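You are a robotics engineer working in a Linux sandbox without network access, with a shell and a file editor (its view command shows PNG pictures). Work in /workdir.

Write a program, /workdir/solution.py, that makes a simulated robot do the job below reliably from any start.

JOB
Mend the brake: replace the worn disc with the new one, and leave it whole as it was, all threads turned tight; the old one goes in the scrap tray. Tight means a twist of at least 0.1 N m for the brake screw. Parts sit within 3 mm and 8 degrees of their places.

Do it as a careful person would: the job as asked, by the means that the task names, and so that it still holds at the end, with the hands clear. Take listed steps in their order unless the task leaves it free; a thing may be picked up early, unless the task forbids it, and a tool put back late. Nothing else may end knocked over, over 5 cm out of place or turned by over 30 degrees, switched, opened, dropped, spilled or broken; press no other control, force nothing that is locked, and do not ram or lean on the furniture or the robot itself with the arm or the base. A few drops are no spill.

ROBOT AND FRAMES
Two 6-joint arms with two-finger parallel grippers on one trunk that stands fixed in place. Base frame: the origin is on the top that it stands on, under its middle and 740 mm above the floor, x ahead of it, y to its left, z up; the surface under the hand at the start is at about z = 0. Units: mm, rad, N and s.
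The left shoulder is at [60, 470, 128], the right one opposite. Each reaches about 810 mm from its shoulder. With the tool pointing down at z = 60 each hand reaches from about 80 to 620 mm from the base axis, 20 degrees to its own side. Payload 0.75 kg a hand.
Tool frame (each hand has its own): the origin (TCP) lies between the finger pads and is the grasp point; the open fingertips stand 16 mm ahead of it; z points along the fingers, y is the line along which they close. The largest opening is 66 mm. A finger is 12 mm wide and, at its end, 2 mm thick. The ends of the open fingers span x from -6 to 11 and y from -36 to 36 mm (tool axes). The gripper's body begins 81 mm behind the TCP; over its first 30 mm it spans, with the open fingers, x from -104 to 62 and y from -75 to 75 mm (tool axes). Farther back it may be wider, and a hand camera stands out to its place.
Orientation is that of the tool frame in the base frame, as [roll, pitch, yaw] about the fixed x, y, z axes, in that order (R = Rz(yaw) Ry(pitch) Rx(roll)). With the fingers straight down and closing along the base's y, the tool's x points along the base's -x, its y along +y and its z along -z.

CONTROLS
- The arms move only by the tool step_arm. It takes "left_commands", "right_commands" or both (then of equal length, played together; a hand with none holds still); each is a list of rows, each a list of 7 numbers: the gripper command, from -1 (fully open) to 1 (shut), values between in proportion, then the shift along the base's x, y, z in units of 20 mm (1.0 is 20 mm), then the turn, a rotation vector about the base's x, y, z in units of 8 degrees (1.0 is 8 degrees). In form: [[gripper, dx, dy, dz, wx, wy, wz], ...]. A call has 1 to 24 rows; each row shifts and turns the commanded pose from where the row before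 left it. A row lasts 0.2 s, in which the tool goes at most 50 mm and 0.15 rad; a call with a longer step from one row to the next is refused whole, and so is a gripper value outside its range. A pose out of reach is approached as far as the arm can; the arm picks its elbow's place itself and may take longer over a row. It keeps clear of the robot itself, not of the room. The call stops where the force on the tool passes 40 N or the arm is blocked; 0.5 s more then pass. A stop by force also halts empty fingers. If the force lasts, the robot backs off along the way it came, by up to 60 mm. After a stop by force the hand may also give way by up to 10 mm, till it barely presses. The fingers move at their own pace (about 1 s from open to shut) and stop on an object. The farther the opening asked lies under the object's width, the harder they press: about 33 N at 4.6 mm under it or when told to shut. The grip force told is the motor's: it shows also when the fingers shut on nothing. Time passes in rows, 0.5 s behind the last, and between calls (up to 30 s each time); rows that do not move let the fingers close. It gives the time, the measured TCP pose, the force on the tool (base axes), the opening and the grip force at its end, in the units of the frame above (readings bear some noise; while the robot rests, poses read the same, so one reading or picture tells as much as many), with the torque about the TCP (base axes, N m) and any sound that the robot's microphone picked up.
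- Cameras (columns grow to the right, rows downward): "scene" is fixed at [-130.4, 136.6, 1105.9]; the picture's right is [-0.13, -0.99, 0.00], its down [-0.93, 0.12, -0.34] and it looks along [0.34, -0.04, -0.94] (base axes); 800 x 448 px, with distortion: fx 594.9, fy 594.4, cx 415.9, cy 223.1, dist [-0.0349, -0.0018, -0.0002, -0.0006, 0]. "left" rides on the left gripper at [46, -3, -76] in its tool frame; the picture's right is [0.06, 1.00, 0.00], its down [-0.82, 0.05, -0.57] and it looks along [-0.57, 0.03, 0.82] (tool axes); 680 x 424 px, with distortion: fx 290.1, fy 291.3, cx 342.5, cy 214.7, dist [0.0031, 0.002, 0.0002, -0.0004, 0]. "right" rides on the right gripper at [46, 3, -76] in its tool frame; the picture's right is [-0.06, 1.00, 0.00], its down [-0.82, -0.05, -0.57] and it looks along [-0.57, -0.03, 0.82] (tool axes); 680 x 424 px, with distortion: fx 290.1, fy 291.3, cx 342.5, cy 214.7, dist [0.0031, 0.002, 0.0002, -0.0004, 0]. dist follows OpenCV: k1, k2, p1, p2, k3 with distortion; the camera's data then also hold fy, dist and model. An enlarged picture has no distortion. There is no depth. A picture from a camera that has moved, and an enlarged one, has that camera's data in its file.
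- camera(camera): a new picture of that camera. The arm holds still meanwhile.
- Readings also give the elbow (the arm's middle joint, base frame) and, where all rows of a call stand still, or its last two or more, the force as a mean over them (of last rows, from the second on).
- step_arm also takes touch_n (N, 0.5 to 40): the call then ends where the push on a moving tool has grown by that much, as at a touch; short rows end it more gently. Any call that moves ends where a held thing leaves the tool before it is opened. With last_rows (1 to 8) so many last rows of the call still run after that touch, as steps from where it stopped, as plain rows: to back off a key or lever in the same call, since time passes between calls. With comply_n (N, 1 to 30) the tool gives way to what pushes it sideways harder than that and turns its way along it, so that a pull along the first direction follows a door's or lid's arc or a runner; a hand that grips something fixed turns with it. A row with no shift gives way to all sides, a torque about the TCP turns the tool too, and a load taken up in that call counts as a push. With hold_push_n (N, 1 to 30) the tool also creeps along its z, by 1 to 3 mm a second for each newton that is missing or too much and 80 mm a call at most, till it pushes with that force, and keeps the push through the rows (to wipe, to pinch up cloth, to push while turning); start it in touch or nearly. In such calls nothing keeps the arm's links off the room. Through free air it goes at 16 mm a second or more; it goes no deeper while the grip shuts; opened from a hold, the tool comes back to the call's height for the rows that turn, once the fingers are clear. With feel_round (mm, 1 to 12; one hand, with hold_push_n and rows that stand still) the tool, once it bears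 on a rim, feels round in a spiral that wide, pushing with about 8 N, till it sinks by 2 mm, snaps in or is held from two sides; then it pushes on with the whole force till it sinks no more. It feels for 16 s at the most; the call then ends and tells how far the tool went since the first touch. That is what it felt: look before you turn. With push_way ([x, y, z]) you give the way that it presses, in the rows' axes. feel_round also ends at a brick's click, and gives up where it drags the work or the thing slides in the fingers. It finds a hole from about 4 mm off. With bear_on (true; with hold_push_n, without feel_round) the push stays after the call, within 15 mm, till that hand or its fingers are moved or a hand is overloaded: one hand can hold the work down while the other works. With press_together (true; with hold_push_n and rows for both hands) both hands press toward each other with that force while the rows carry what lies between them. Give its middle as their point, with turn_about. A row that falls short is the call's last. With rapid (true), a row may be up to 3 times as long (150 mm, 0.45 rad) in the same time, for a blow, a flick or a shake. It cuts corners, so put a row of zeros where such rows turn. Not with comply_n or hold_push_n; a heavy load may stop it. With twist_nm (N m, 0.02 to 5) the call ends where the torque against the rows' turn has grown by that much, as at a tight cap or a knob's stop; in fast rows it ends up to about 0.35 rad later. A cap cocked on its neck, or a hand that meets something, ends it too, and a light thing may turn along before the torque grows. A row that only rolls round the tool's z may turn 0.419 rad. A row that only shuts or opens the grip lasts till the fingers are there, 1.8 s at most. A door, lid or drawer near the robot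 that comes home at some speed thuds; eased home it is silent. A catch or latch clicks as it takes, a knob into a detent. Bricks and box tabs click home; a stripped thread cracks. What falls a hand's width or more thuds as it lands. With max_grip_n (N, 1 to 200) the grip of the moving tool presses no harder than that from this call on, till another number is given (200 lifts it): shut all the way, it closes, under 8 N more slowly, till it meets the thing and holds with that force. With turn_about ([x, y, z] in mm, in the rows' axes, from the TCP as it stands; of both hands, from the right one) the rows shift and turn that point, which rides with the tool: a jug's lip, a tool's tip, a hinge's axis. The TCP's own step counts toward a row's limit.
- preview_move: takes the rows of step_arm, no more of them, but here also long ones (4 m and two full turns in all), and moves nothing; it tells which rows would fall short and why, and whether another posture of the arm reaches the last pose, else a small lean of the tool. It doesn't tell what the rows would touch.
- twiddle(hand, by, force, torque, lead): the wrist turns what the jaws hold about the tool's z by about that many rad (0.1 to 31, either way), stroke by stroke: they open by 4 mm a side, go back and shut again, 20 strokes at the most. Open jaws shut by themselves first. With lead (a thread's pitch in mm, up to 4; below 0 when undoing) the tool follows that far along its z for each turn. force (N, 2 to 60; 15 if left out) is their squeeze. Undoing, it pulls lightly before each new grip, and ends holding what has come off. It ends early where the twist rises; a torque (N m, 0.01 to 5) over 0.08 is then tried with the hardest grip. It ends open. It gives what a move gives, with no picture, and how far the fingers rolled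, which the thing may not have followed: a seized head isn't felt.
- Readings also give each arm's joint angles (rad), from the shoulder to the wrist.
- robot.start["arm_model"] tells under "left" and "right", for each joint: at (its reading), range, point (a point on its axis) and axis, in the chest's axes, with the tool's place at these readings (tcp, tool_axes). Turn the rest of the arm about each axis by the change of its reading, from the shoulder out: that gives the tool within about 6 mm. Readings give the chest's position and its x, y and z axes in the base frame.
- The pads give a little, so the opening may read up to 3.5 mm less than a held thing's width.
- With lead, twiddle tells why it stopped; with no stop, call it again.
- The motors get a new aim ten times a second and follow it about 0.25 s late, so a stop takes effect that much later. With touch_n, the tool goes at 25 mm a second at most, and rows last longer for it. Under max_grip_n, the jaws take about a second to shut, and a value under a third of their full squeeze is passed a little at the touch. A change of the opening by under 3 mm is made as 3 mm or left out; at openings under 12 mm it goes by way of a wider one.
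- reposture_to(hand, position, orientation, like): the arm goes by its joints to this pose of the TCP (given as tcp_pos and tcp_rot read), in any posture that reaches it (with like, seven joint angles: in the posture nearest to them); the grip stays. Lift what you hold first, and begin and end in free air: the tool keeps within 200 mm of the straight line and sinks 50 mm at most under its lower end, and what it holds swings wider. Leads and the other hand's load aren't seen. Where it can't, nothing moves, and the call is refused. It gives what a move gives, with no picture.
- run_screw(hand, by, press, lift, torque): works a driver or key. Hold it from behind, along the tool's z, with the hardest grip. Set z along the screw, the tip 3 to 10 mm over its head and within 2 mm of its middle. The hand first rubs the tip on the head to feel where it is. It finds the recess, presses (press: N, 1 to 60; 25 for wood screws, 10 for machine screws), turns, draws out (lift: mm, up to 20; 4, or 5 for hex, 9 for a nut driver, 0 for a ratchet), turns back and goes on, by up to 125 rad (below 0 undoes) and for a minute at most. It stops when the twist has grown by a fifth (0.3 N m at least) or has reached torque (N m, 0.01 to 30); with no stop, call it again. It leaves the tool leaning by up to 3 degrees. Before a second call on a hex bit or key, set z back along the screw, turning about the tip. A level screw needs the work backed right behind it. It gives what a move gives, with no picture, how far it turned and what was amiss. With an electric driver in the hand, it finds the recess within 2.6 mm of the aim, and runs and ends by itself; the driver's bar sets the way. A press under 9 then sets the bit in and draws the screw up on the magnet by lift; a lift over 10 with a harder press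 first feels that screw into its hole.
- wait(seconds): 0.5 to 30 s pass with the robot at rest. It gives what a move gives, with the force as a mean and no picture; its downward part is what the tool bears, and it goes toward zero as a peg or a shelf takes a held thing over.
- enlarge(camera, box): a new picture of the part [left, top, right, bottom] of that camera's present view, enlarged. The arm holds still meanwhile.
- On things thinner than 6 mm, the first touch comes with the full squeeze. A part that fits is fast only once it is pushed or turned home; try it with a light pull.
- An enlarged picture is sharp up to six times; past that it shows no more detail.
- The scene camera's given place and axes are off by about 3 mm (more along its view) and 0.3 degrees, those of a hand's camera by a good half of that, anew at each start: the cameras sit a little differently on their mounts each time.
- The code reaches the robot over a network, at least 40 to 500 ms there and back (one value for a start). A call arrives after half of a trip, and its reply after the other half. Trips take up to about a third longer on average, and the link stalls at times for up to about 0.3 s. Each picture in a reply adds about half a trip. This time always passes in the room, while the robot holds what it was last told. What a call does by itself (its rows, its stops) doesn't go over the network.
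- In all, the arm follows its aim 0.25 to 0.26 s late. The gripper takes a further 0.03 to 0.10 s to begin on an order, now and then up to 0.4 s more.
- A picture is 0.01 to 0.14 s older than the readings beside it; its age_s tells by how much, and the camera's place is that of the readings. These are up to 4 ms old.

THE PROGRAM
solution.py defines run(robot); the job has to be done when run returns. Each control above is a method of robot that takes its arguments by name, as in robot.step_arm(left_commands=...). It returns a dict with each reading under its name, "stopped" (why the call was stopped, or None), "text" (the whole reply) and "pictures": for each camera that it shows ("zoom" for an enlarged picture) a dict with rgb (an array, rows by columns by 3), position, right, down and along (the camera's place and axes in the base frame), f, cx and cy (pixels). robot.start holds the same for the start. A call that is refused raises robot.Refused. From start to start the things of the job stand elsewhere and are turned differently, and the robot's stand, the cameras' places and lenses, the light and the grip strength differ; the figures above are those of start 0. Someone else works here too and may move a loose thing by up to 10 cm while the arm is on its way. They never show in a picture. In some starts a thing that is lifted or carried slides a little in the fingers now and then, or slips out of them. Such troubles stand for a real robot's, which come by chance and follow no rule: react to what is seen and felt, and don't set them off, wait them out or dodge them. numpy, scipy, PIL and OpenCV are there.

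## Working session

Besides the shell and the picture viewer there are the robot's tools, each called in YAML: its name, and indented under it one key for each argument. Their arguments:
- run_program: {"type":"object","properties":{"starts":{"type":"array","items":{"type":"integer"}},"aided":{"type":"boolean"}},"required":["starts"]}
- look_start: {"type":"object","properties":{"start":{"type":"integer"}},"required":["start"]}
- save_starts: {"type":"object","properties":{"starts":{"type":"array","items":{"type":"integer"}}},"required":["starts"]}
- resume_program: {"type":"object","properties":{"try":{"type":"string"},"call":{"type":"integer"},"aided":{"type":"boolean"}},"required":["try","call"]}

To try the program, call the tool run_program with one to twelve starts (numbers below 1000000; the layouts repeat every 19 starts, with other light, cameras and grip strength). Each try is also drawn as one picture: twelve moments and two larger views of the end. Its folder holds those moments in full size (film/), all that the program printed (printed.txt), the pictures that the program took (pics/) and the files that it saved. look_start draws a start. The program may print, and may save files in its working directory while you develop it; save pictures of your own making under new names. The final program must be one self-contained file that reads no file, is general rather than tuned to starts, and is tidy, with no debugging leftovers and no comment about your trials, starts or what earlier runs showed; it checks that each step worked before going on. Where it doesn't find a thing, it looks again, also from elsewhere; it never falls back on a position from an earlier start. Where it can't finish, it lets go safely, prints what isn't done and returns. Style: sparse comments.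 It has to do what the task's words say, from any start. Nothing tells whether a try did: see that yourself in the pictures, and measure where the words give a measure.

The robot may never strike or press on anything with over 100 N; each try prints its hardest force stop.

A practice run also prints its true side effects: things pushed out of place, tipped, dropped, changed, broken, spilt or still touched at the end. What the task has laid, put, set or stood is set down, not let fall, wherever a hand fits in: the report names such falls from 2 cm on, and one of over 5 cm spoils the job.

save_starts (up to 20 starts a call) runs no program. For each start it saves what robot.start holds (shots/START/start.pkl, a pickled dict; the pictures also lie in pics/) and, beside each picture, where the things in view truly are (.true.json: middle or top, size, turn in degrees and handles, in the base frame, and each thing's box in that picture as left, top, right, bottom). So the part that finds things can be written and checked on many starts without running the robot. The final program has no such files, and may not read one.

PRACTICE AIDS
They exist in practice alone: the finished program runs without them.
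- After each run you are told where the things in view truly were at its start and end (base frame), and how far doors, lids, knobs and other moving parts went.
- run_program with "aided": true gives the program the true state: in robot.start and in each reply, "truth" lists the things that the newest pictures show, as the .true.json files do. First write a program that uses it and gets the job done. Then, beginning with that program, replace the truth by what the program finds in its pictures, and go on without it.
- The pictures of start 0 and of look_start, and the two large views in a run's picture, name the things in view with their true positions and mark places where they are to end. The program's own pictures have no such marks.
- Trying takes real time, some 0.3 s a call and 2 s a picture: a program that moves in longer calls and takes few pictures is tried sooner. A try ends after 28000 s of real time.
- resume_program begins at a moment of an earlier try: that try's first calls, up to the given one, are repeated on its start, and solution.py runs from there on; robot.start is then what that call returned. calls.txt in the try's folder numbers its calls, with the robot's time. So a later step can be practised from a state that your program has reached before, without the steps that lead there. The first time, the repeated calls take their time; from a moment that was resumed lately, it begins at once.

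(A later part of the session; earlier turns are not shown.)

```bash
cd /workdir; cat dev/v_core.py
```

```text
import cv2
import numpy as np
from scipy.spatial import ConvexHull
from scipy.spatial.transform import Rotation

# ---------------------------------------------------------------- geometry

UP = np.array([0.0, 0.0, 1.0])


def pose(p=(0, 0, 0), R=None):
    T = np.eye(4)
    T[:3, 3] = p
    if R is not None:
        T[:3, :3] = R
    return T


def rot(v):
    return Rotation.from_rotvec(v).as_matrix()


def rotvec(R):
    return Rotation.from_matrix(R[:3, :3]).as_rotvec()


def flat(x, y, z, yaw=0.0):
    return pose((x, y, z), rot((0, 0, yaw)))


def inv(T):
    return pose(-T[:3, :3].T @ T[:3, 3], T[:3, :3].T)


def apply(T, X):
    return np.asarray(X, float) @ T[:3, :3].T + T[:3, 3]


def unit(v):
    return v / (np.linalg.norm(v, axis=-1, keepdims=True) + 1e-12)


def wrap(a, period=2 * np.pi):
    return (a + period / 2) % period - period / 2


def raised(T, by):
    return pose(by * UP) @ T


def backed(T, by):
    return T @ pose(-by * UP)


def rolled(T, by):
    return T @ flat(0, 0, 0, by)


def heading(T):
    return np.arctan2(T[1, 0], T[0, 0])


def lean(T):
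    return np.degrees(np.arccos(min(1.0, abs(T[2, 2]))))


# ---------------------------------------------------------------- shapes


def circle(r, z, x=0.0, y=0.0, n=48):
    a = np.arange(n) * 2 * np.pi / n
    return np.c_[x + r * np.cos(a), y + r * np.sin(a), np.full(n, z)]


def oblong(a, b, z):
    return np.array([[a, b, z], [-a, b, z], [-a, -b, z], [a, -b, z]], float)


class Solid:
    """A convex piece: it gives an outline and hides what lies behind it."""

    def __init__(self, name, points, weight=1.0):
        hull = ConvexHull(np.vstack(points))
        self.name, self.weight = name, weight
        self.points = hull.points[hull.vertices]
        self.planes = np.unique(hull.equations.round(5), axis=0)

    def outline(self, eye_T):
        P = apply(eye_T, self.points)
        if P[:, 2].min() < 3:
            return None
        flat_points = (P[:, :2] / P[:, 2:] * 1000).astype(np.float32)
        order = cv2.convexHull(flat_points, returnPoints=False).ravel()
        return self.points[np.r_[order, order[0]]]

    def hides(self, eye, X, grow):
        a = self.planes[:, :3] @ eye + self.planes[:, 3] - grow
        b = (X - eye) @ self.planes[:, :3].T
        t = -a / np.where(np.abs(b) < 1e-9, 1e-9, b)
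        enter = np.where(b < 0, t, 0).max(1)
        leave = np.where(b >= 0, t, 9).min(1)
        return (enter < leave) & (enter < 1 - (2 * max(grow, 0) + 0.3) / np.linalg.norm(X - eye, axis=1))


class Rim:
    """An edge drawn on a body, closed unless told otherwise."""

    def __init__(self, name, points, weight=1.0, closed=True):
        self.name, self.weight = name, weight
        self.points = np.vstack([points, points[:1]]) if closed else np.array(points, float)

    def outline(self, eye_T):
        return self.points if apply(eye_T, self.points)[:, 2].min() > 3 else None


class Contour:
    """One side of the outline of a body that is turned about z; profile holds (height, radius)."""

    def __init__(self, profile, side, weight=1.0):
        z, r = np.array(profile, float).T
        self.z = np.linspace(z[0], z[-1], 40)
        self.r = np.interp(self.z, z, r)
        self.slope = np.gradient(self.r, self.z)
        self.side, self.weight = side, weight

    def outline(self, eye_T):
        eye = inv(eye_T)[:3, 3]
        cos = (self.r - self.slope * (self.z - eye[2])) / np.hypot(*eye[:2])
        a = np.arctan2(eye[1], eye[0]) + self.side * np.arccos(np.clip(cos, -1, 1))
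        points = np.c_[self.r * np.cos(a), self.r * np.sin(a), self.z]
        points = points[(np.abs(cos) < 1) & (apply(eye_T, points)[:, 2] > 10)]
        return points if len(points) > 2 else None


def drum(name, r, z0, z1, x=0.0, bevel=0.0, weight=1.0, n=48):
    return Solid(name, [circle(r - c, z, x, n=n) for c, z in
                        ((0, z0), (0, z1 - bevel), (bevel, z1))], weight)


def slab(name, a, b, z0, z1, bevel=0.0, weight=1.0):
    return Solid(name, [oblong(a - c, b - c, z) for c, z in
                        ((bevel, z0), (0, z0 + bevel), (0, z1 - bevel), (bevel, z1))], weight)


def lozenge(z, less=0.0):
    return np.vstack([circle(25 - less, z, n=64), circle(10 - less, z, 34), circle(10 - less, z, -34)])


# ---------------------------------------------------------------- pictures


class View:
    """A picture with its lens; T is the camera's pose as the robot gives it."""

    def __init__(self, pic):
        self.rgb = np.ascontiguousarray(pic["rgb"][..., :3]).astype(np.uint8)
        self.h, self.w = self.rgb.shape[:2]
        self.f = np.array([pic["f"], pic.get("fy", pic["f"])], float)
        self.c = np.array([pic["cx"], pic["cy"]], float)
        self.dist = np.array(pic.get("dist", np.zeros(5)), float)
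        axes = np.c_[pic["right"], pic["down"], pic["along"]]
        self.T = pose(pic["position"], Rotation.from_matrix(axes).as_matrix())
        self.tone = cv2.GaussianBlur(np.sqrt(self.rgb.astype(np.float32) * 255 + 800), (0, 0), 0.7)
        self.blind = np.zeros((self.h, self.w), np.uint8)

    def project(self, P):
        P = np.atleast_2d(P)
        x, y = (P[:, :2] / np.maximum(P[:, 2:], 1e-3)).T
        k1, k2, p1, p2, k3 = self.dist
        r = np.minimum(x * x + y * y, 3.0)
        s = 1 + r * (k1 + r * (k2 + r * k3))
        return np.c_[x * s + 2 * p1 * x * y + p2 * (r + 2 * x * x),
                     y * s + p1 * (r + 2 * y * y) + 2 * p2 * x * y] * self.f + self.c

    def rays(self, uv):
        uv = np.atleast_2d(uv).astype(float)
        P = np.c_[(uv - self.c) / self.f, np.ones(len(uv))]
        for _ in range(5):
            P[:, :2] += (uv - self.project(P)) / self.f
        return P

    def on_level(self, uv, z, T=None):
        T = self.T if T is None else T
        d = self.rays(uv) @ T[:3, :3].T
        return T[:3, 3] + d * ((z - T[2, 3]) / np.minimum(d[:, 2], -1e-3))[:, None]

    def inside(self, uv, margin=0):
        ok = np.all((uv >= margin) & (uv <= np.array([self.w, self.h]) - 1 - margin), axis=1)
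        at = uv[ok].round().astype(int)
        ok[ok] = self.blind[at[:, 1], at[:, 0]] == 0
        return ok

    def sample(self, image, uv):
        maps = uv.astype(np.float32).reshape(len(uv), -1, 2)
        out = cv2.remap(image, maps, None, cv2.INTER_LINEAR, borderMode=cv2.BORDER_REPLICATE)
        return out.reshape(uv.shape[:-1] + image.shape[2:])


def edge_points(view, T, body, others=(), gap=6.0):
    """Visible points on the edges of a body at pose T in the camera's frame."""
    X, D, owner = [], [], []
    for i, piece in enumerate(body):
        loop = piece.outline(T) if piece.weight else None
        if loop is None:
            continue
        P = apply(T, loop)
        step = np.linalg.norm(np.diff(P[:, :2] / P[:, 2:], axis=0), axis=1) * view.f[0]
        run = np.r_[0, np.cumsum(step)]
        n = int(np.clip(run[-1] / gap, 12, 260))
        at = (np.arange(n) + 0.5) * run[-1] / n
        k = np.searchsorted(run, at) - 1
        d = loop[k + 1] - loop[k]
        X.append(loop[k] + d * ((at - run[k]) / step[k])[:, None])
        D.append(unit(d))
        owner.append(np.full(n, i))
    if not X:
        return np.zeros((0, 3)), np.zeros((0, 2)), np.zeros((0, 2)), np.zeros(0, int)
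    X, D, owner = np.vstack(X), np.vstack(D), np.concatenate(owner)
    uv = view.project(apply(T, X))
    keep = view.inside(uv, 4)
    for To, pieces, grow in [(T, body, -0.15)] + [(To, b, 0.6) for To, b in others]:
        eye, Xo = inv(To)[:3, 3], apply(inv(To) @ T, X)
        for i, piece in enumerate(pieces):
            if isinstance(piece, Solid) and keep.any():
                test = keep & ((owner != i) | (pieces is not body))
                keep[test] = ~piece.hides(eye, Xo[test], grow)
    X, D, owner, uv = X[keep], D[keep], owner[keep], uv[keep]
    t = unit(view.project(apply(T, X + 0.05 * D)) - uv)
    return X, uv, np.c_[t[:, 1], -t[:, 0]], owner


def edge_profiles(view, uv, normal, reach):
    """Edge strength at half-pixel steps along each normal."""
    s = np.arange(-2 * reach - 2, 2 * reach + 3) * 0.5
    along = np.c_[-normal[:, 1], normal[:, 0]]
    line = uv[:, None] + s[None, :, None] * normal[:, None]
    tone = sum(view.sample(view.tone, line + k * along[:, None]) for k in (-1.5, 0, 1.5)) / 3
    change = tone[:, 2:] - tone[:, :-2]
    grey = change.mean(2, keepdims=True)
    return s[1:-1], np.sqrt((grey ** 2).sum(2) + 3 * ((change - grey) ** 2).sum(2))


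def nearest_edges(view, uv, normal, reach):
    s, g = edge_profiles(view, uv, normal, int(np.ceil(reach)))
    mid = g[:, 1:-1]
    peak = (mid >= g[:, :-2]) & (mid > g[:, 2:])
    merit = peak * mid / (mid + 12) * np.exp(-0.5 * (s[1:-1] / (0.7 * reach)) ** 2)
    k, rows = merit.argmax(1) + 1, np.arange(len(uv))
    a, b, c = g[rows, k - 1], g[rows, k], g[rows, k + 1]
    offset = s[k] + 0.25 * (a - c) / np.minimum(a - 2 * b + c, -1e-6)
    return offset, np.where(merit.max(1) > 0, b, 0.0)


def fit_pose(views, body, T0, spread, reaches=(6, 4, 3, 2, 2), prior=None, pivot=(0, 0, 0)):
    """Refine a body's pose on its edges.

    views: (view, camera pose, other bodies) in one frame, which is also that of T0.
    spread: how far (mm, degrees; the body's axes) the pose may lie from the prior.
    Gives the pose, the share of edge points that match, and their count.
    """
    T, prior = T0.copy(), T0 if prior is None else prior
    pivot = np.array(pivot, float)
    hold = 1 / np.r_[spread[:3], np.radians(spread[3:])] ** 2
    share, count = 0.0, 0
    for reach in reaches:
        rows = []
        for view, C, others in views:
            Tc = inv(C) @ T
            X, uv, normal, owner = edge_points(view, Tc, body, [(inv(C) @ To, b) for To, b in others])
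            if len(X):
                offset, strength = nearest_edges(view, uv, normal, reach)
                trust = np.array([p.weight for p in body])[owner] * np.clip((strength - 1.5) / 6, 0, 1)
                rows.append((view, C, X, uv + offset[:, None] * normal, normal, trust, owner))
        if not rows:
            return T, 0.0, 0
        for _ in range(4):
            J, r = [], []
            for view, C, X, found, normal, _, _ in rows:
                Tc = inv(C) @ T
                P = apply(Tc, X)
                r.append(((found - view.project(P)) * normal).sum(1))
                nf = normal * view.f / P[:, 2:]
                g = np.c_[nf, -(nf * P[:, :2]).sum(1) / P[:, 2]] @ Tc[:3, :3]
                J.append(np.c_[g, np.cross(X - pivot, g)])
            J, r, trust = np.vstack(J), np.concatenate(r), np.concatenate([x[5] for x in rows])
            w = trust / (1 + (r / max(0.5, reach / 4)) ** 2) ** 2 * 0.5
            E = inv(T) @ prior
            back = np.r_[apply(E, pivot) - pivot, rotvec(E)]
            d = np.linalg.solve(J.T @ (J * w[:, None]) + np.diag(hold), J.T @ (w * r) + hold * back)
            R = rot(d[3:])
            T = T @ pose(d[:3] + pivot - R @ pivot, R)
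        good = (np.abs(r) < 1.0) & (trust > 0.05)
        share, count = good.mean(), int(good.sum())
        fit_pose.last = rows, r, J, w  # DEV
    return T, share, count


def edge_maps(view, shrink, border):
    """For eight directions, how clearly an edge runs across each place."""
    tone = cv2.resize(view.tone, None, fx=1 / shrink, fy=1 / shrink, interpolation=cv2.INTER_AREA)
    blind = cv2.resize(view.blind, tone.shape[1::-1], interpolation=cv2.INTER_NEAREST) > 0
    gx, gy = cv2.Sobel(tone, cv2.CV_32F, 1, 0) / 8, cv2.Sobel(tone, cv2.CV_32F, 0, 1) / 8
    xx, xy, yy = (gx * gx).sum(2), (gx * gy).sum(2), (gy * gy).sum(2)
    maps = []
    for a in np.arange(8) * np.pi / 8:
        power = xx * np.cos(a) ** 2 + xy * np.sin(2 * a) + yy * np.sin(a) ** 2
        clear = (power / (xx + yy + 1e-3)) ** 3 * power / (power + 40)
        clear[blind] = 0.15
        maps.append(np.pad(cv2.GaussianBlur(clear.astype(np.float32), (0, 0), 0.7), border, constant_values=0.15))
    return maps


def search_pose(view, C, body, T0, others, reach, turns, pivot, keep=3):
    """The likeliest poses of a body within reach (mm) of T0, turned about its z by one of turns."""
    centre = apply(inv(C) @ T0, pivot)
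    scale = view.f[0] / centre[2]
    shrink = max(1.0, scale / 1.1)
    n = int(min(80, reach * scale / shrink + 2))
    maps, found = edge_maps(view, shrink, n + 1), []
    rest = [(inv(C) @ To, b) for To, b in others]
    for turn in turns:
        for depth in np.arange(-(reach // 14), reach // 14 + 1) * 9:
            T = pose(unit(centre) * depth) @ inv(C) @ rolled(T0, turn)
            _, uv, normal, owner = edge_points(view, T, body, rest, 2.5 * shrink)
            weights = np.array([piece.weight for piece in body])[owner]
            bins = (np.arctan2(normal[:, 1], normal[:, 0]) * 8 / np.pi).round().astype(int) % 8
            score = np.zeros((2 * n + 1, 2 * n + 1), np.float32)
            for (u, v), k, w in zip(((uv + 0.5) / shrink).astype(int) + 1, bins, weights):
                score += w * maps[k][v:v + 2 * n + 1, u:u + 2 * n + 1]
            for _ in range(2):
                _, best, _, at = cv2.minMaxLoc(score)
                shift = np.r_[(np.array(at) - n) * shrink / view.f * apply(T, pivot)[2], 0]
                found.append((best / (weights.sum() + 10), C @ pose(shift) @ T))
                cv2.circle(score, at, 4, 0, -1)
    return [T for _, T in sorted(found, key=lambda f: -f[0])[:keep]]


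def locate(view, C, body, T0, spread, others=(), reach=0, turns=(0,), pivot=(0, 0, 0)):
    """Search for a body near T0 and fit it: its pose, and the share of its edges that match."""
    px = view.f[0] / apply(inv(C) @ T0, pivot)[2]
    steps = [r for r in (24, 16, 11, 8, 6) if r < 2.5 * px] + [4, 3, 2, 2]
    starts = [T0] + (search_pose(view, C, body, T0, others, reach, turns, pivot) if reach else [])
    fits = [fit_pose([(view, C, others)], body, T, spread, steps, pivot=pivot) for T in starts]
    T, share, count = max(fits, key=lambda fit: fit[1] * fit[2] ** 0.3)
    return T, share * min(1.0, count / 30)


def silhouette(view, T, body):
    mask = np.zeros((view.h, view.w), np.uint8)
    for piece in body:
        loop = piece.outline(T) if isinstance(piece, Solid) else None
        if loop is not None:
            uv = np.clip(view.project(apply(T, loop)), -4000, 4000)
            cv2.fillConvexPoly(mask, (uv * 16).round().astype(np.int32), 1, shift=4)
    return mask


def colour_mask(view, kind):
    r, g, b = cv2.GaussianBlur(view.rgb, (0, 0), 0.8).astype(np.float32).transpose(2, 0, 1) + 4
    if kind == "green":
        mask = (g > 1.35 * r) & (g > 1.12 * b) & (g > 20)
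    elif kind == "red":
        mask = (r > 2.1 * g) & (r > 2.1 * b) & (r > 35)
    else:
        mask = (r > 1.45 * g) & (r > 2.1 * b) & (g > 1.15 * b) & (r > 35)
    return mask.astype(np.uint8) * (view.blind == 0)


def level_moments(view, C, mask, z):
    v, u = np.nonzero(mask)
    step = max(1, len(u) // 6000)
    X = view.on_level(np.c_[u, v][::step], z, C)
    w = np.linalg.norm(X - C[:3, 3], axis=1) ** 3
    mean = np.average(X[:, :2], 0, w)
    cov = np.cov((X[:, :2] - mean).T, aweights=w)
    return mean, 0.5 * np.arctan2(2 * cov[0, 1], cov[0, 0] - cov[1, 1])
```

```bash
cd /workdir; cat dev/arm.py
```

```text
# ---------------------------------------------------------------- arms

JOINTS = [0, 1, 3, 4, 5, 6]
FRICTION_BAND = np.array([6, 13, 5, 4, 3, 6]) * 1e-3
DROOP = np.array([0, -10, -6, 0, -2, 0]) * 1e-3
SWING = (-1.08, 1.32)  # beyond this the shoulder meets the trunk
OPEN = 66.0
TIP = 17.0  # the pads' reach ahead of the tool point
FINGERTIPS = np.array([0, 0, TIP])
UPPER, FORE, WRIST, KINK = 305.94, 300.0, 200.0, 0.1974  # link lengths; the upper arm's bend


def hand_pose(tip, yaw):
    """The tool pointing down with its fingertips at tip and its camera toward yaw."""
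    return flat(*tip, yaw) @ pose(FINGERTIPS, np.diag([1.0, -1.0, -1.0]))


def leaning(point, toward, tilt, inset):
    """A hand that leans toward an azimuth about its closing line, with the camera on the high side
    (tilt > 0) or the low one. The fingers' lowest corner is level with point, inset past it."""
    way = np.array([np.cos(toward), np.sin(toward), 0])
    R = rot(abs(tilt) * np.cross(UP, way)) @ hand_pose((0, 0, 0), toward + np.pi * (tilt >= 0))[:3, :3]
    return pose(point + inset * way - R @ (-1.8 if tilt >= 0 else 8.55, 0, TIP), R)


def tip_of(T):
    return apply(T, FINGERTIPS)


def finger_points(width, heights):
    """Points on the fingers' skin at some distances from their tips."""
    s = np.array(heights, float)[:, None]
    u, v = np.array([[0, .25, .5, .75, 1, 1, 1, .75, .5, .25, 0, 0], [0, 0, 0, 0, 0, .5, 1, 1, 1, 1, 1, .5]])
    x = (-1.8 - 0.33 * s) * (1 - u) + (8.55 + 0.2 * s) * u
    one = np.stack([x, width / 2 + np.minimum(1.65 + 0.45 * s, 32) * v, TIP - s + 0 * u], -1).reshape(-1, 3)
    return np.vstack([one, one * (1, -1, 1)])


BODY_POINTS = np.array([(x, y, z) for x in np.linspace(-104, 62, 9) for y in np.linspace(-75, 75, 9) for z in (-81, -111)])


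def finger_edges(width):
    line = np.array([[-10.4, 2.5, -9], [-1.8, 0, 16], [8.55, 0, 16], [8.55, 1.65, 16], [13.5, 12.6, -9]])
    return [Rim("finger", (line + (0, width / 2, 0)) * (1, side, 1), closed=False) for side in (1, -1)]


def finger_bulk(width):
    corners = np.array([[-1.9, -0.2, 16.2], [8.7, -0.2, 16.2], [8.7, 1.9, 16.2], [-1.9, 1.9, 16.2],
                        [-20, 3, -45], [21, 3, -45], [21, 30, -45], [-20, 30, -45]])
    root = np.array([[x, y, z] for x in (-20, 22) for y in (3, 32) for z in (-36, -52)])
    return [Solid("finger", [(c + (0, width / 2, 0)) * (1, side, 1)]) for side in (1, -1) for c in (corners, root)]


class Arm:
    """One arm. Poses given to it are true ones; offset holds what its readings miss."""

    def __init__(self, robot, side):
        self.robot, self.side = robot, side
        model = robot.start["arm_model"][side]
        chest = pose(robot.start["chest position"], Rotation.from_matrix(np.transpose(robot.start["chest axes"])).as_matrix())
        self.zero = np.array(model["at"])[JOINTS]
        self.limits = np.array(model["range"])[JOINTS]
        self.points = apply(chest, np.array(model["point"])[JOINTS])
        self.axes = unit(np.array(model["axis"])[JOINTS]) @ chest[:3, :3].T
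        self.home = chest @ pose(model["tcp"], Rotation.from_matrix(np.transpose(model["tool_axes"])).as_matrix())
        self.spin = np.sign(self.axes[5] @ self.home[:3, 2])
        self.offset = np.zeros(6)
        self.bias = DROOP.copy()
        self.opening = OPEN
        self.focus = FINGERTIPS
        self.take(robot.start)
        self.aim = self.read
        self.rest = hand_pose((280, 0.96 * self.points[0, 1], 310), np.pi)
        self.mount = inv(self.read) @ View(robot.start["pictures"][side]).T

    def forward(self, q, jacobian=False):
        T, points, axes = np.eye(4), [], []
        for p, a, R in zip(self.points, self.axes, rot(self.axes * (q - self.zero)[:, None])):
            points.append(apply(T, p))
            axes.append(T[:3, :3] @ a)
            T = T @ pose(p - R @ p, R)
        T = T @ self.home
        if jacobian:
            return T, np.vstack([np.cross(axes, T[:3, 3] - np.array(points)).T, np.transpose(axes)])
        return T

    def solve(self, T, q):
        q = np.array(q, float)
        for _ in range(40):
            now, J = self.forward(q, True)
            e = np.r_[T[:3, 3] - now[:3, 3], rotvec(T[:3, :3] @ now[:3, :3].T)]
            if np.abs(e).max() < 1e-5:
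                break
            step = np.linalg.lstsq(J, e, rcond=None)[0]
            q += step * min(1.0, 0.4 / np.abs(step).max())
        return q

    def take(self, reply):
        self.reply, s = reply, self.side
        self.read = pose(reply[s + "_tcp_pos"], Rotation.from_euler("xyz", reply[s + "_tcp_rot"]).as_matrix())
        self.q = self.solve(self.read, np.array(reply[s + "_joint angles"])[JOINTS])
        self.width = reply[s + "_grip_width"]
        self.force = np.array(reply.get(s + "_mean force", reply[s + "_ft_force"]))
        self.twist = np.array(reply[s + "_torque"]) @ self.read[:3, 2]
        self.stopped = reply["stopped"]

    @property
    def true(self):
        return self.forward(self.q + self.offset)

    @property
    def tip(self):
        return tip_of(self.true)

    @property
    def eye(self):
        return self.true @ self.mount

    @property
    def neutral(self):
        """The command under which no joint is pushed either way."""
        return self.forward(self.q + self.bias)

    def correct(self, T):
        self.offset = self.solve(T, self.q + self.offset) - self.q

    def joints_for(self, T):
        return self.solve(T, self.q + self.offset) - self.offset

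    def reach(self, T, spare=0.0):
        """Joint readings for a pose, or None where it is too near the arm's limits."""
        x, y, h = T[:3, 3] - WRIST * T[:3, 2] - self.points[1]
        r, azimuth = np.hypot(x, y), np.arctan2(y, x)
        d, swing = np.hypot(r, h), self.axes[0, 2] * azimuth
        if not (SWING[0] + spare < swing - self.offset[0] < SWING[1] - spare and 150 < d < 592 - 300 * spare):
            return None
        upper = np.arctan2(r, h) - np.arccos((UPPER ** 2 + d * d - FORE ** 2) / (2 * UPPER * d))
        fore = np.arctan2(r, h) + np.arccos((FORE ** 2 + d * d - UPPER ** 2) / (2 * FORE * d))
        R = rot((0, -fore, 0)) @ rot((0, 0, -azimuth)) @ T[:3, :3]
        q = np.array([swing, upper - KINK, fore - upper + KINK, self.spin * np.arctan2(R[1, 2], R[0, 2]),
                      np.arccos(np.clip(R[2, 2], -1, 1)), self.spin * np.arctan2(R[2, 1], -R[2, 0])]) - self.offset
        q[5] = wrap(q[5])
        free = np.all((q > self.limits[:, 0] + 0.08 + spare) & (q < self.limits[:, 1] - 0.08 - spare))
        return q if free and q[4] > 0.27 + spare else None

    def play(self, aims, **options):
        """Send one row for each aim (a commanded pose, or a pair of it and an opening)."""
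        for first in range(0, len(aims), 24):
            rows = []
            for aim in aims[first:first + 24]:
                if isinstance(aim, tuple):
                    aim, self.opening = aim
                turn = np.degrees(rotvec(aim[:3, :3] @ self.aim[:3, :3].T)) / 8
                row = [1 - 2 * self.opening / OPEN, *(aim[:3, 3] - self.aim[:3, 3]) / 20, *turn]
                rows.append([round(float(x), 6) for x in row])
                self.aim = aim
            self.take(self.robot.step_arm(**{self.side + "_commands": rows}, **options))
            note(self)  # DEV
            if self.stopped:
                self.aim = self.read
                return False
            if "out of reach" in self.reply["text"]:
                self.aim = self.neutral
                return False
        return True

    def line(self, start, end, pace=35.0, turn=0.13):
        shift, v = end[:3, 3] - start[:3, 3], rotvec(end[:3, :3] @ start[:3, :3].T)
        n = int(max(1, np.ceil(np.linalg.norm(shift) / pace), np.ceil(np.linalg.norm(v) / turn)))
        return [pose(start[:3, 3] + shift * k / n, rot(v * k / n) @ start[:3, :3]) for k in range(1, n + 1)]

    def move(self, T, pace=35.0, **options):
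        q = self.joints_for(T)
        lead = FRICTION_BAND * np.clip((q - self.q) / 0.01, -1, 1) * 0.8
        aims = self.line(self.aim, self.forward(q + self.bias + lead), pace)
        before = self.q
        if not self.play(aims + aims[-1:] * (len(aims) > 1), **options):
            return False
        if not options:
            self.bias += np.clip(q - self.q, -0.015, 0.015) * 0.4 * (np.abs(q - before) > 0.03)
        return True

    def follow(self, poses, **options):
        """Go through close-set poses, leading each joint across its friction band."""
        aims, last = [self.aim], self.q + self.offset
        for T in poses:
            q = self.solve(T, last)
            lead = FRICTION_BAND * np.clip((q - last) / 0.004, -1, 1) * 0.7
            aims += self.line(aims[-1], self.forward(q - self.offset + self.bias + lead))
            last = q
        return self.play(aims[1:] + aims[-1:], **options)

    def begin(self):
        """Go to the waiting place by a move that also fixes the commanded pose."""
        self.aim = self.rest
        angles = Rotation.from_matrix(self.rest[:3, :3]).as_euler("xyz")
        self.take(self.robot.reposture_to(hand=self.side, position=self.rest[:3, 3].tolist(), orientation=angles.tolist(),
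                                          like=np.insert(self.reach(self.rest), 2, 0).tolist()))

    def route(self, T, level, load):
        """Poses on the way to T by the joints, with the hand and its load kept above level."""
        points = np.vstack([finger_points(self.opening, [0]), BODY_POINTS, *load])

        def lifted(P):
            return raised(P, max(0, level - apply(P, points)[:, 2].min()))

        first, last = self.joints_for(lifted(self.true)), self.reach(lifted(T), -0.03)
        if last is None:
            return None
        n = int(2 + np.abs(last - first)[:5].max() / 0.12 + abs(last - first)[5] / 0.5)
        return [(q, lifted(self.forward(q + self.offset))) for q in np.linspace(first, last, n)]

    def travel(self, T, level=135.0, load=(), pace=35.0):
        route = self.route(T, level, load)
        if route is None:
            return False
        aims = [self.aim]
        for q, P in route:
            aims += self.line(aims[-1], self.forward(self.solve(P, q + self.offset) - self.offset + self.bias), pace)
        return self.play(aims[1:] + aims[-1:]) and self.move(T, pace)

    def grip(self, opening, **options):
        self.play([(self.aim, opening)], **options)
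        return self.width

    def miss(self, T):
        """How far the working point (mm) and the tool's axes (degrees) are from a pose."""
        now = self.true
        return apply(T, self.focus) - apply(now, self.focus), np.degrees(rotvec(T[:3, :3] @ now[:3, :3].T))

    def settle(self, T, across=0.6, along=1.0, angle=0.8, tries=14):
        """Bring the hand to a pose in free air, leading each joint across its friction band."""
        for n in range(tries):
            d, a = self.miss(T)
            slack = 1 + max(0, n - tries / 2) / tries * 2
            if np.hypot(*d[:2]) < across * slack and abs(d[2]) < along * slack and np.abs(a).max() < angle * slack:
                note(self, n, d, a)  # DEV
                return True
            J = self.forward(self.q + self.offset, True)[1]
            J[:3] += np.cross(J[3:].T, self.true[:3, :3] @ self.focus).T
            scale = 1 / np.r_[across, across, along, np.radians([angle] * 3)]
            J, e = J * scale[:, None], np.r_[d, np.radians(a)] * scale
            best = None
            for code in range(1, 64):
                used = [j for j in range(6) if code >> j & 1]
                step = np.linalg.lstsq(J[:, used], e, rcond=None)[0]
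                cost = np.sum((J[:, used] @ step - e) ** 2) + np.sum((J[:, used] * 0.0015) ** 2)
                if best is None or cost < best[0]:
                    best = cost, used, step
            step = np.zeros(6)
            step[best[1]] = best[2]
            wanted, way = self.q + step, np.sign(step)
            push = self.forward(wanted + self.bias + way * FRICTION_BAND)
            before = self.q
            if not self.play(self.line(self.aim, push)):
                return False
            short = np.clip(wanted - self.q, -0.012, 0.012)
            stuck = (way != 0) & (np.abs(self.q - before) < 0.001)
            self.bias += np.where(way != 0, 0.5 * short + stuck * way * 0.001, 0.3 * short)
        note(self, "unsettled", *self.miss(T))  # DEV
        return False

    def picture(self, around=None, margin=1.15):
        """A picture from the hand's camera, enlarged on some points if they are given."""
        if around is None:
            reply = self.robot.camera(camera=self.side)
            view = View(reply["pictures"][self.side])
        else:
            whole = View(self.robot.start["pictures"][self.side])
            uv = whole.project(apply(inv(self.eye), around))
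            reply = self.robot.enlarge(camera=self.side, box=frame(whole, uv, margin))
            view = View(reply["pictures"]["zoom"])
        view.blind = cv2.dilate(silhouette(view, inv(self.mount), finger_bulk(self.width)), np.ones((7, 7)))
        return view

    def calibrate(self, view=None):
        """Find where the camera really sits from the outline of the open fingers."""
        view = view or self.picture(oblong(10, 42, 10))
        view.blind[:] = 0
        T, share, _ = fit_pose([(view, self.mount, [])], finger_edges(self.width), np.eye(4),
                               (4, 4, 4, 0.01, 0.01, 0.01), (24, 16, 10, 6, 4, 3, 2))
        if share > 0.7:
            self.mount = inv(T) @ self.mount
        return share > 0.7


def frame(view, uv, margin, most=6.0):
    size = np.array([view.w, view.h])
    uv = np.clip(uv, 0, size)
    box = size * np.clip(((uv.max(0) - uv.min(0)) / size).max() * margin, 1 / most, 1.0)
    corner = np.clip((uv.max(0) + uv.min(0) - box) / 2, 0, size - box)
    return [int(x) for x in np.r_[corner, corner + box]]
```

```bash
cd /workdir; cat dev/models.py dev/note.py dev/dbg.py dev/x16a.py dev/x16.py dev/x17a.py dev/x18.py
```

```text
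# ---------------------------------------------------------------- the brake

PITCH = 34.0  # from the shaft to each screw
FLANGE_TOP, HEAD_TOP, THREAD = 99.0, 103.0, 4.0
MOTOR = [slab("base", 60, 50, 2, 12, 0.6), slab("body", 30, 30, 12, 66, 2, 0), slab("top", 45, 31, 66, 76, 0.6)]
HOUSING = [Solid("flange", [lozenge(92), lozenge(98.5), lozenge(99, .5)]), drum("boss", 19, 99, 112, bevel=1), Rim("hole", circle(5.5, 112))]
HEAD = [drum("head", 5.3, 99, 103, bevel=1.1), Rim("top", circle(4.2, 103.05))]
WHOLE = MOTOR + [drum("disc", 23, 76, 84), Solid("plate", [lozenge(84), lozenge(92)])] + HOUSING + [drum("h", 5.3, 99, 103, x, 1, 0.0) for x in (34, -34)]


def block(T, top, a=0.0, b=0.0, r=0.0, x=0.0):
    """A rounded box that stands on the table, for keeping clear of things."""
    return (*apply(T, (x, 0, 0))[:2], heading(T), a, b, r, top)


def lozenge_blocks(T, top):
    return [block(T, top, r=25 - 15 * abs(k), x=PITCH * k) for k in np.linspace(-1, 1, 9)]


def gaps(points, blocks):
    """Distance of points (..., 3) from the nearest block."""
    x, y, yaw, a, b, r, top = np.array(blocks).T
    dx, dy = points[..., :1] - x, points[..., 1:2] - y
    u, v = np.abs(dx * np.cos(yaw) + dy * np.sin(yaw)) - a, np.abs(dy * np.cos(yaw) - dx * np.sin(yaw)) - b
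    side = np.hypot(np.maximum(u, 0), np.maximum(v, 0)) + np.minimum(np.maximum(u, v), 0) - r
    over = points[..., 2:] - top
    return (np.hypot(np.maximum(side, 0), np.maximum(over, 0)) + np.minimum(np.maximum(side, over), 0)).min(-1)


SHAFT = [(0, 0.7), (3, 2.5), (6, 3), (101, 3)]
HANDLE = [(101.4, 7), (104, 11.1), (107, 12.4), (111, 13.3), (117, 12.5), (127, 12.6), (136, 14.2), (146, 15.8),
          (156, 16.1), (193, 16.3), (196, 15.9), (199, 14.4), (202, 10.1), (204, 4)]
DRIVER = ([Contour(profile, side) for profile in (SHAFT[2:], SHAFT[:3], HANDLE) for side in (1, -1)]
          + [Rim("band", circle(r, z)) for r, z in ((3, 13), (12.8, 127), (16.4, 187.6))]
          + [Solid("core", [circle(r - 0.15, z, n=24) for z, r in part], 0)
             for part in (SHAFT, HANDLE[:4], HANDLE[3:6], HANDLE[5:])])


import pickle, json  # DEV
np.set_printoptions(precision=2, suppress=True, linewidth=170)  # DEV
VERBOSE = [0]; LOG = []
def note(arm, *a):
    if not a:
        LOG.append(dict(side=arm.side, t=arm.reply["clock"], aim=arm.solve(arm.aim, arm.q), q=arm.q, F=arm.force, M=np.array(arm.reply[arm.side+"_torque"]), J=arm.forward(arm.q, True)[1], tw=arm.twist, text=arm.reply["text"], w=arm.width, tip=arm.tip))
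        extra = [l for l in arm.reply["text"].split("\n") if not l.startswith(("left_", "right_", "clock", "chest", "left joints allow", "right joints allow", "stops so far"))]
        if extra or arm.stopped:
            print("   !!", arm.reply["clock"], arm.stopped, [l for l in extra if arm.stopped is None or arm.stopped not in l])
    elif VERBOSE[0] or a[0] == "unsettled":
        print("   settle", *a, "bias", arm.bias * 1000)
def show(arm, tag=""):
    print(tag, "t", arm.reply["clock"], "tip", arm.tip, "lean %.1f" % lean(arm.true), "F", arm.force, "tw %.2f" % arm.twist, "w", arm.width, arm.reply[arm.side + "_grasp_force"])
def truth(o, name):
    return [t for t in o["truth"] if t["name"] == name and "centre" in t]


LOGF = open("log.txt", "w")
def log(*a): print(*a, file=LOGF, flush=True)
def true_screw(job, end):
    r = job.robot.last if hasattr(job.robot, "last") else None
    S = apply(job.motor, (end * PITCH, 0, 0))
    s = [t for t in truth(TRUTH[0], "brake screw") if np.linalg.norm(t["centre"][:2] - S[:2]) < 9]
    return (s[0]["centre"][2], s[0]["yaw"]) if s else None
TRUTH = [None]
class Spy:
    def __init__(self, robot): self.r = robot; self.start = robot.start; TRUTH[0] = robot.start
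    @property
    def _n(self): return self.r._n
    def __getattr__(self, k):
        f = getattr(self.r, k)
        def g(*a, **kw):
            o = f(*a, **kw)
            if o.get("truth"): TRUTH[0] = o
            return o
        return g

def save(name, job):
    state = {k: v for k, v in job.__dict__.items() if k not in ("robot", "arms")}
    arms = [{k: v for k, v in a.__dict__.items() if k not in ("robot", "reply")} for a in job.arms]
    pickle.dump((state, arms), open(name + ".pkl", "wb")); print("saved", name, "at", job.robot._n - 1 + BASE[0])
BASE = [0]
def load(robot, path, n, call=0):
    state, arms = pickle.load(open("/workdir/runs/" + path + ".pkl", "rb")); BASE[0] = call
    now = robot.start; robot = Spy(robot); robot.start = pickle.load(open("/workdir/shots/%d/start.pkl" % n, "rb"))
    job = Job.__new__(Job); job.__dict__.update(state); job.robot = robot; job.arms = []
    for d in arms:
        a = Arm.__new__(Arm); a.__dict__.update(d); a.robot = robot; a.reply = now; job.arms.append(a)
        if a.side + "_tcp_pos" in now: a.take(now)
    return job


def crosswise(at, back=0.0, side=0.0):
    """A hand across the driver's handle, in the driver's frame."""
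    R = rot((0, -back, 0)) @ np.c_[UP, (0, 1, 0), (-1, 0, 0)]
    return flat(0, 0, 0, side) @ pose((-9, 0, at) - R @ (3.4, 0, TIP), R)


def lengthwise(at, yaw):
    return flat(0, 0, 0, yaw) @ pose((0, 0, at + TIP), np.diag([1.0, -1.0, -1.0]))


class Job:
    def __init__(self, robot):
        self.robot = robot
        self.arms = [Arm(robot, side) for side in ("left", "right")]

    def sight(self, arm, reach=0, others=()):
        M = self.motor
        view = arm.picture(apply(M, np.vstack([oblong(60, 50, 12), oblong(45, 31, 100)])), 1.05 + reach / 60)
        T, share = locate(view, arm.eye, WHOLE, M, (8, 8, 8, 3, 3, 3), others, reach, np.radians([0, -5, 5]), (0, 0, 90))
        new = M @ inv(T) @ arm.true
        log("sight %.2f" % share, *arm.miss(new))
        if share > 0.55:
            arm.correct(new)
        return share > 0.55

    def see_driver(self, arm, D, reach, spread=(8, 8, 8, 4, 4, .01), others=()):
        view = arm.picture()
        T, share = locate(view, arm.eye, DRIVER, D, spread, others, reach, (0,), (0, 0, 150))
        log("driver %.2f" % share, "tool", apply(inv(arm.true) @ T, [(0, 0, 0), (0, 0, 150)]).ravel(), "w", arm.width, arm.reply["clock"])
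        return T




def crosswise(at, back=0.0, side=0.0):
    """A hand across the driver's handle, in the driver's frame."""
    R = rot((0, -back, 0)) @ np.c_[UP, (0, 1, 0), (-1, 0, 0)]
    return flat(0, 0, 0, side) @ pose((-9, 0, at) - R @ (3.4, 0, TIP), R)


def lengthwise(at, yaw):
    return flat(0, 0, 0, yaw) @ pose((0, 0, at + TIP), np.diag([1.0, -1.0, -1.0]))


class Job:
    def __init__(self, robot):
        self.robot = robot
        self.arms = [Arm(robot, side) for side in ("left", "right")]

    def sight(self, arm, reach=0, others=()):
        M = self.motor
        view = arm.picture(apply(M, np.vstack([oblong(60, 50, 12), oblong(45, 31, 100)])), 1.05 + reach / 60)
        T, share = locate(view, arm.eye, WHOLE, M, (8, 8, 8, 3, 3, 3), others, reach, np.radians([0, -5, 5]), (0, 0, 90))
        new = M @ inv(T) @ arm.true
        log("sight %.2f" % share, *arm.miss(new))
        if share > 0.55:
            arm.correct(new)
        return share > 0.55

    def see_driver(self, arm, D, reach, spread=(8, 8, 8, 4, 4, .01), others=()):
        view = arm.picture()
        T, share = locate(view, arm.eye, DRIVER, D, spread, others, reach, (0,), (0, 0, 150))
        log("driver %.2f" % share, "tool", apply(inv(arm.true) @ T, [(0, 0, 0), (0, 0, 150)]).ravel(), "w", arm.width, arm.reply["clock"])
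        return T


def run(robot):
    robot = Spy(robot); job = Job(robot)
    for a in job.arms: a.calibrate(View(robot.start["pictures"][a.side])); a.begin()
    t = truth(robot.start, "joint motor")[0]; M = job.motor = flat(t["centre"][0], t["centre"][1], 0, np.radians(t["yaw"]))
    t = truth(robot.start, "cross screwdriver")[0]
    D = flat(*t["centre"], np.radians(t["yaw"])) @ pose((102, 0, 0), np.c_[UP, (0, 1, 0), (-1, 0, 0)])
    g, r = job.arms if t["centre"][1] > 0 else job.arms[::-1]; s = np.sign(t["centre"][1])
    for a in (r, g):
        a.travel(pose((30, 0, 0)) @ backed(leaning(apply(M, (0, 0, 112)), 0.0 + 0.7 * np.sign(a.rest[1, 3]), 0.3, 0), 70)); job.sight(a, 35); job.sight(a)
        if a is r: a.travel(a.rest)
    H = crosswise(122)
    g.travel(backed(D @ H, 70)); D = job.see_driver(g, D, 25)
    g.grip(42); g.move(backed(D @ H, 30)); D = job.see_driver(g, D, 8)
    g.move(backed(D @ H, 3), 15); g.settle(D @ H, 1.0, 1.0, 1.5); g.grip(0)
    G = inv(H); g.move(raised(g.true, 40), 15); G = inv(g.true) @ job.see_driver(g, g.true @ G, 0)
    job.home = D
    u = np.array([0, -s, 1]) / 2 ** .5; x = np.array([0, s, 1]) / 2 ** .5
    P = pose(np.array([235, 0, 250]) - 140 * u, np.c_[x, np.cross(u, x), u])
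    log(g.travel(P @ inv(G), 130, [apply(G, [(0, 0, 0), (0, 0, 204)])]))
    P = job.see_driver(g, g.true @ G, 0)
    K = max((lengthwise(135, y) for y in (np.pi / 2, -np.pi / 2)), key=lambda K: (P @ K)[0, 0])
    log(r.reach(P @ K), r.reach(backed(P @ K, 110)))
    r.opening = 52; r.travel(backed(P @ K, 110), 250)
    for back, reach in ((75, 25), (25, 8), (0, 0)):
        P = job.see_driver(r, P, reach)
        r.move(backed(P @ K, back + 3), 20); r.settle(backed(P @ K, back), 0.6, 1.5, 0.6)
    P = job.see_driver(r, P, 0); r.settle(P @ K, 0.5, 1.5, 0.5); P = job.see_driver(r, P, 0)
    robot.camera(camera="scene"); g.picture()
    r.grip(0); job.see_driver(r, P, 0)
    g.grip(52); g.move(backed(g.true, 50), 20); P = job.see_driver(r, P, 0)
    job.G = inv(r.true) @ P
    g.travel(g.rest, 200); job.see_driver(r, r.true @ job.G, 0)
    save("taken", job)

def screw_pose(arm, M, end, G, spare=0.02):
    tip = apply(M, (34 * end, 0, 103))
    for t in np.radians(np.arange(0, 25, 0.5)):
        for ph in np.radians(np.arange(0, 360, 10)):
            R = leaning(np.zeros(3), ph, t, 0)[:3, :3]
            T = pose(tip - R @ G[:3, 3], R)
            q = arm.reach(backed(T, 10), spare); q = arm.reach(backed(rolled(T, 1), 10), spare) if q is None else q
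            if q is not None:
                q = arm.joints_for(T) if 0 else arm.solve(T, q + arm.offset)
                return rolled(T, -arm.spin * wrap(q[5] - arm.offset[5]))

def both(job, arm, end, reach):
    M, G = job.motor, job.G
    wide = arm.picture(); v = arm.picture(np.vstack([apply(M, oblong(55, 45, 76)), apply(arm.true @ G, [(0, 0, 30)])]), 1.1)
    G2, s2, c = fit_pose([(wide, arm.mount, []), (v, arm.mount, [])], DRIVER, G, (2, 2, 1, 2, 2, .01), (10, 8, 6, 4, 3, 2, 2), pivot=(0, 0, 150))
    T, s = locate(v, arm.eye, WHOLE, M, (8, 8, 8, 3, 3, 3), [(arm.true @ G2, DRIVER)], reach, np.radians([-4, 0, 4]), (0, 0, 90))
    arm.focus = G2[:3, 3]; new = M @ inv(T) @ arm.true; job.G = G2
    log("both %.2f %.2f" % (s, s2), "tip", G2[:3, 3], "hand", *arm.miss(new))
    if s > 0.5: arm.correct(new)
    log("   tip at", apply(inv(M), apply(arm.true, arm.focus)) - (34 * end, 0, 0), "lean %.1f" % lean(arm.true), true_screw(job, end), arm.reply["clock"], "w", arm.width)


def rolls(a, N, to, step=0.41):
    """pure rolls of aim N until joint 6 is at to"""
    by = a.spin * (to - a.solve(N, a.q)[5])
    return [rolled(N, r) for r in np.linspace(0, by, int(abs(by) / step) + 2)]

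def run(robot):
    n = START
    job = load(robot, PATH, n, CALL); robot = job.robot; a = job.arms[1]; M = job.motor; end = END
    def at(z):
        R = a.true[:3, :3]; return pose(apply(M, (34 * end, 0, z)) - R @ job.G[:3, 3], R)
    def rep(tag):
        log(tag, "tip", apply(inv(M), apply(a.true, a.focus)) - (34 * end, 0, 0), "F", a.force, "tw %.2f" % a.twist, "q6 %.2f" % a.q[5], a.stopped, a.reply["clock"])
    if FIRST:
        T = screw_pose(a, M, end, job.G, 0.04); a.focus = job.G[:3, 3]
        log("pose lean", lean(T), a.reach(T), a.travel(raised(T, 25), 125, [job.G[None, :3, 3]]))
        both(job, a, end, 25); a.settle(at(112), 0.6, 1.0, 1.5)
    for k, way in enumerate((1, -1, -1, -1, 1, 1, 1)):
        a.play(rolls(a, a.neutral, -way * a.spin * 2.95)); both(job, a, end, 6)
        a.settle(at(106), 0.6, 1.0, 2.5); both(job, a, end, 0)
        a.settle(at(106), 0.6, 1.0, 2.5)
        a.follow([at(z) for z in (104, 102, 100, 98)]); rep("down")
        P = rolls(a, a.aim, way * a.spin * 2.95, 0.41 if way < 0 else 0.25)
        a.play(P + P[-1:], **(dict(twist_nm=0.16) if way > 0 else {})); rep("rolled %d" % way)
        both(job, a, end, 0)
        a.follow([at(z) for z in (102, 105, 108, 110)]); rep("up")
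    pickle.dump(LOG, open('LOG.pkl', 'wb'))
```

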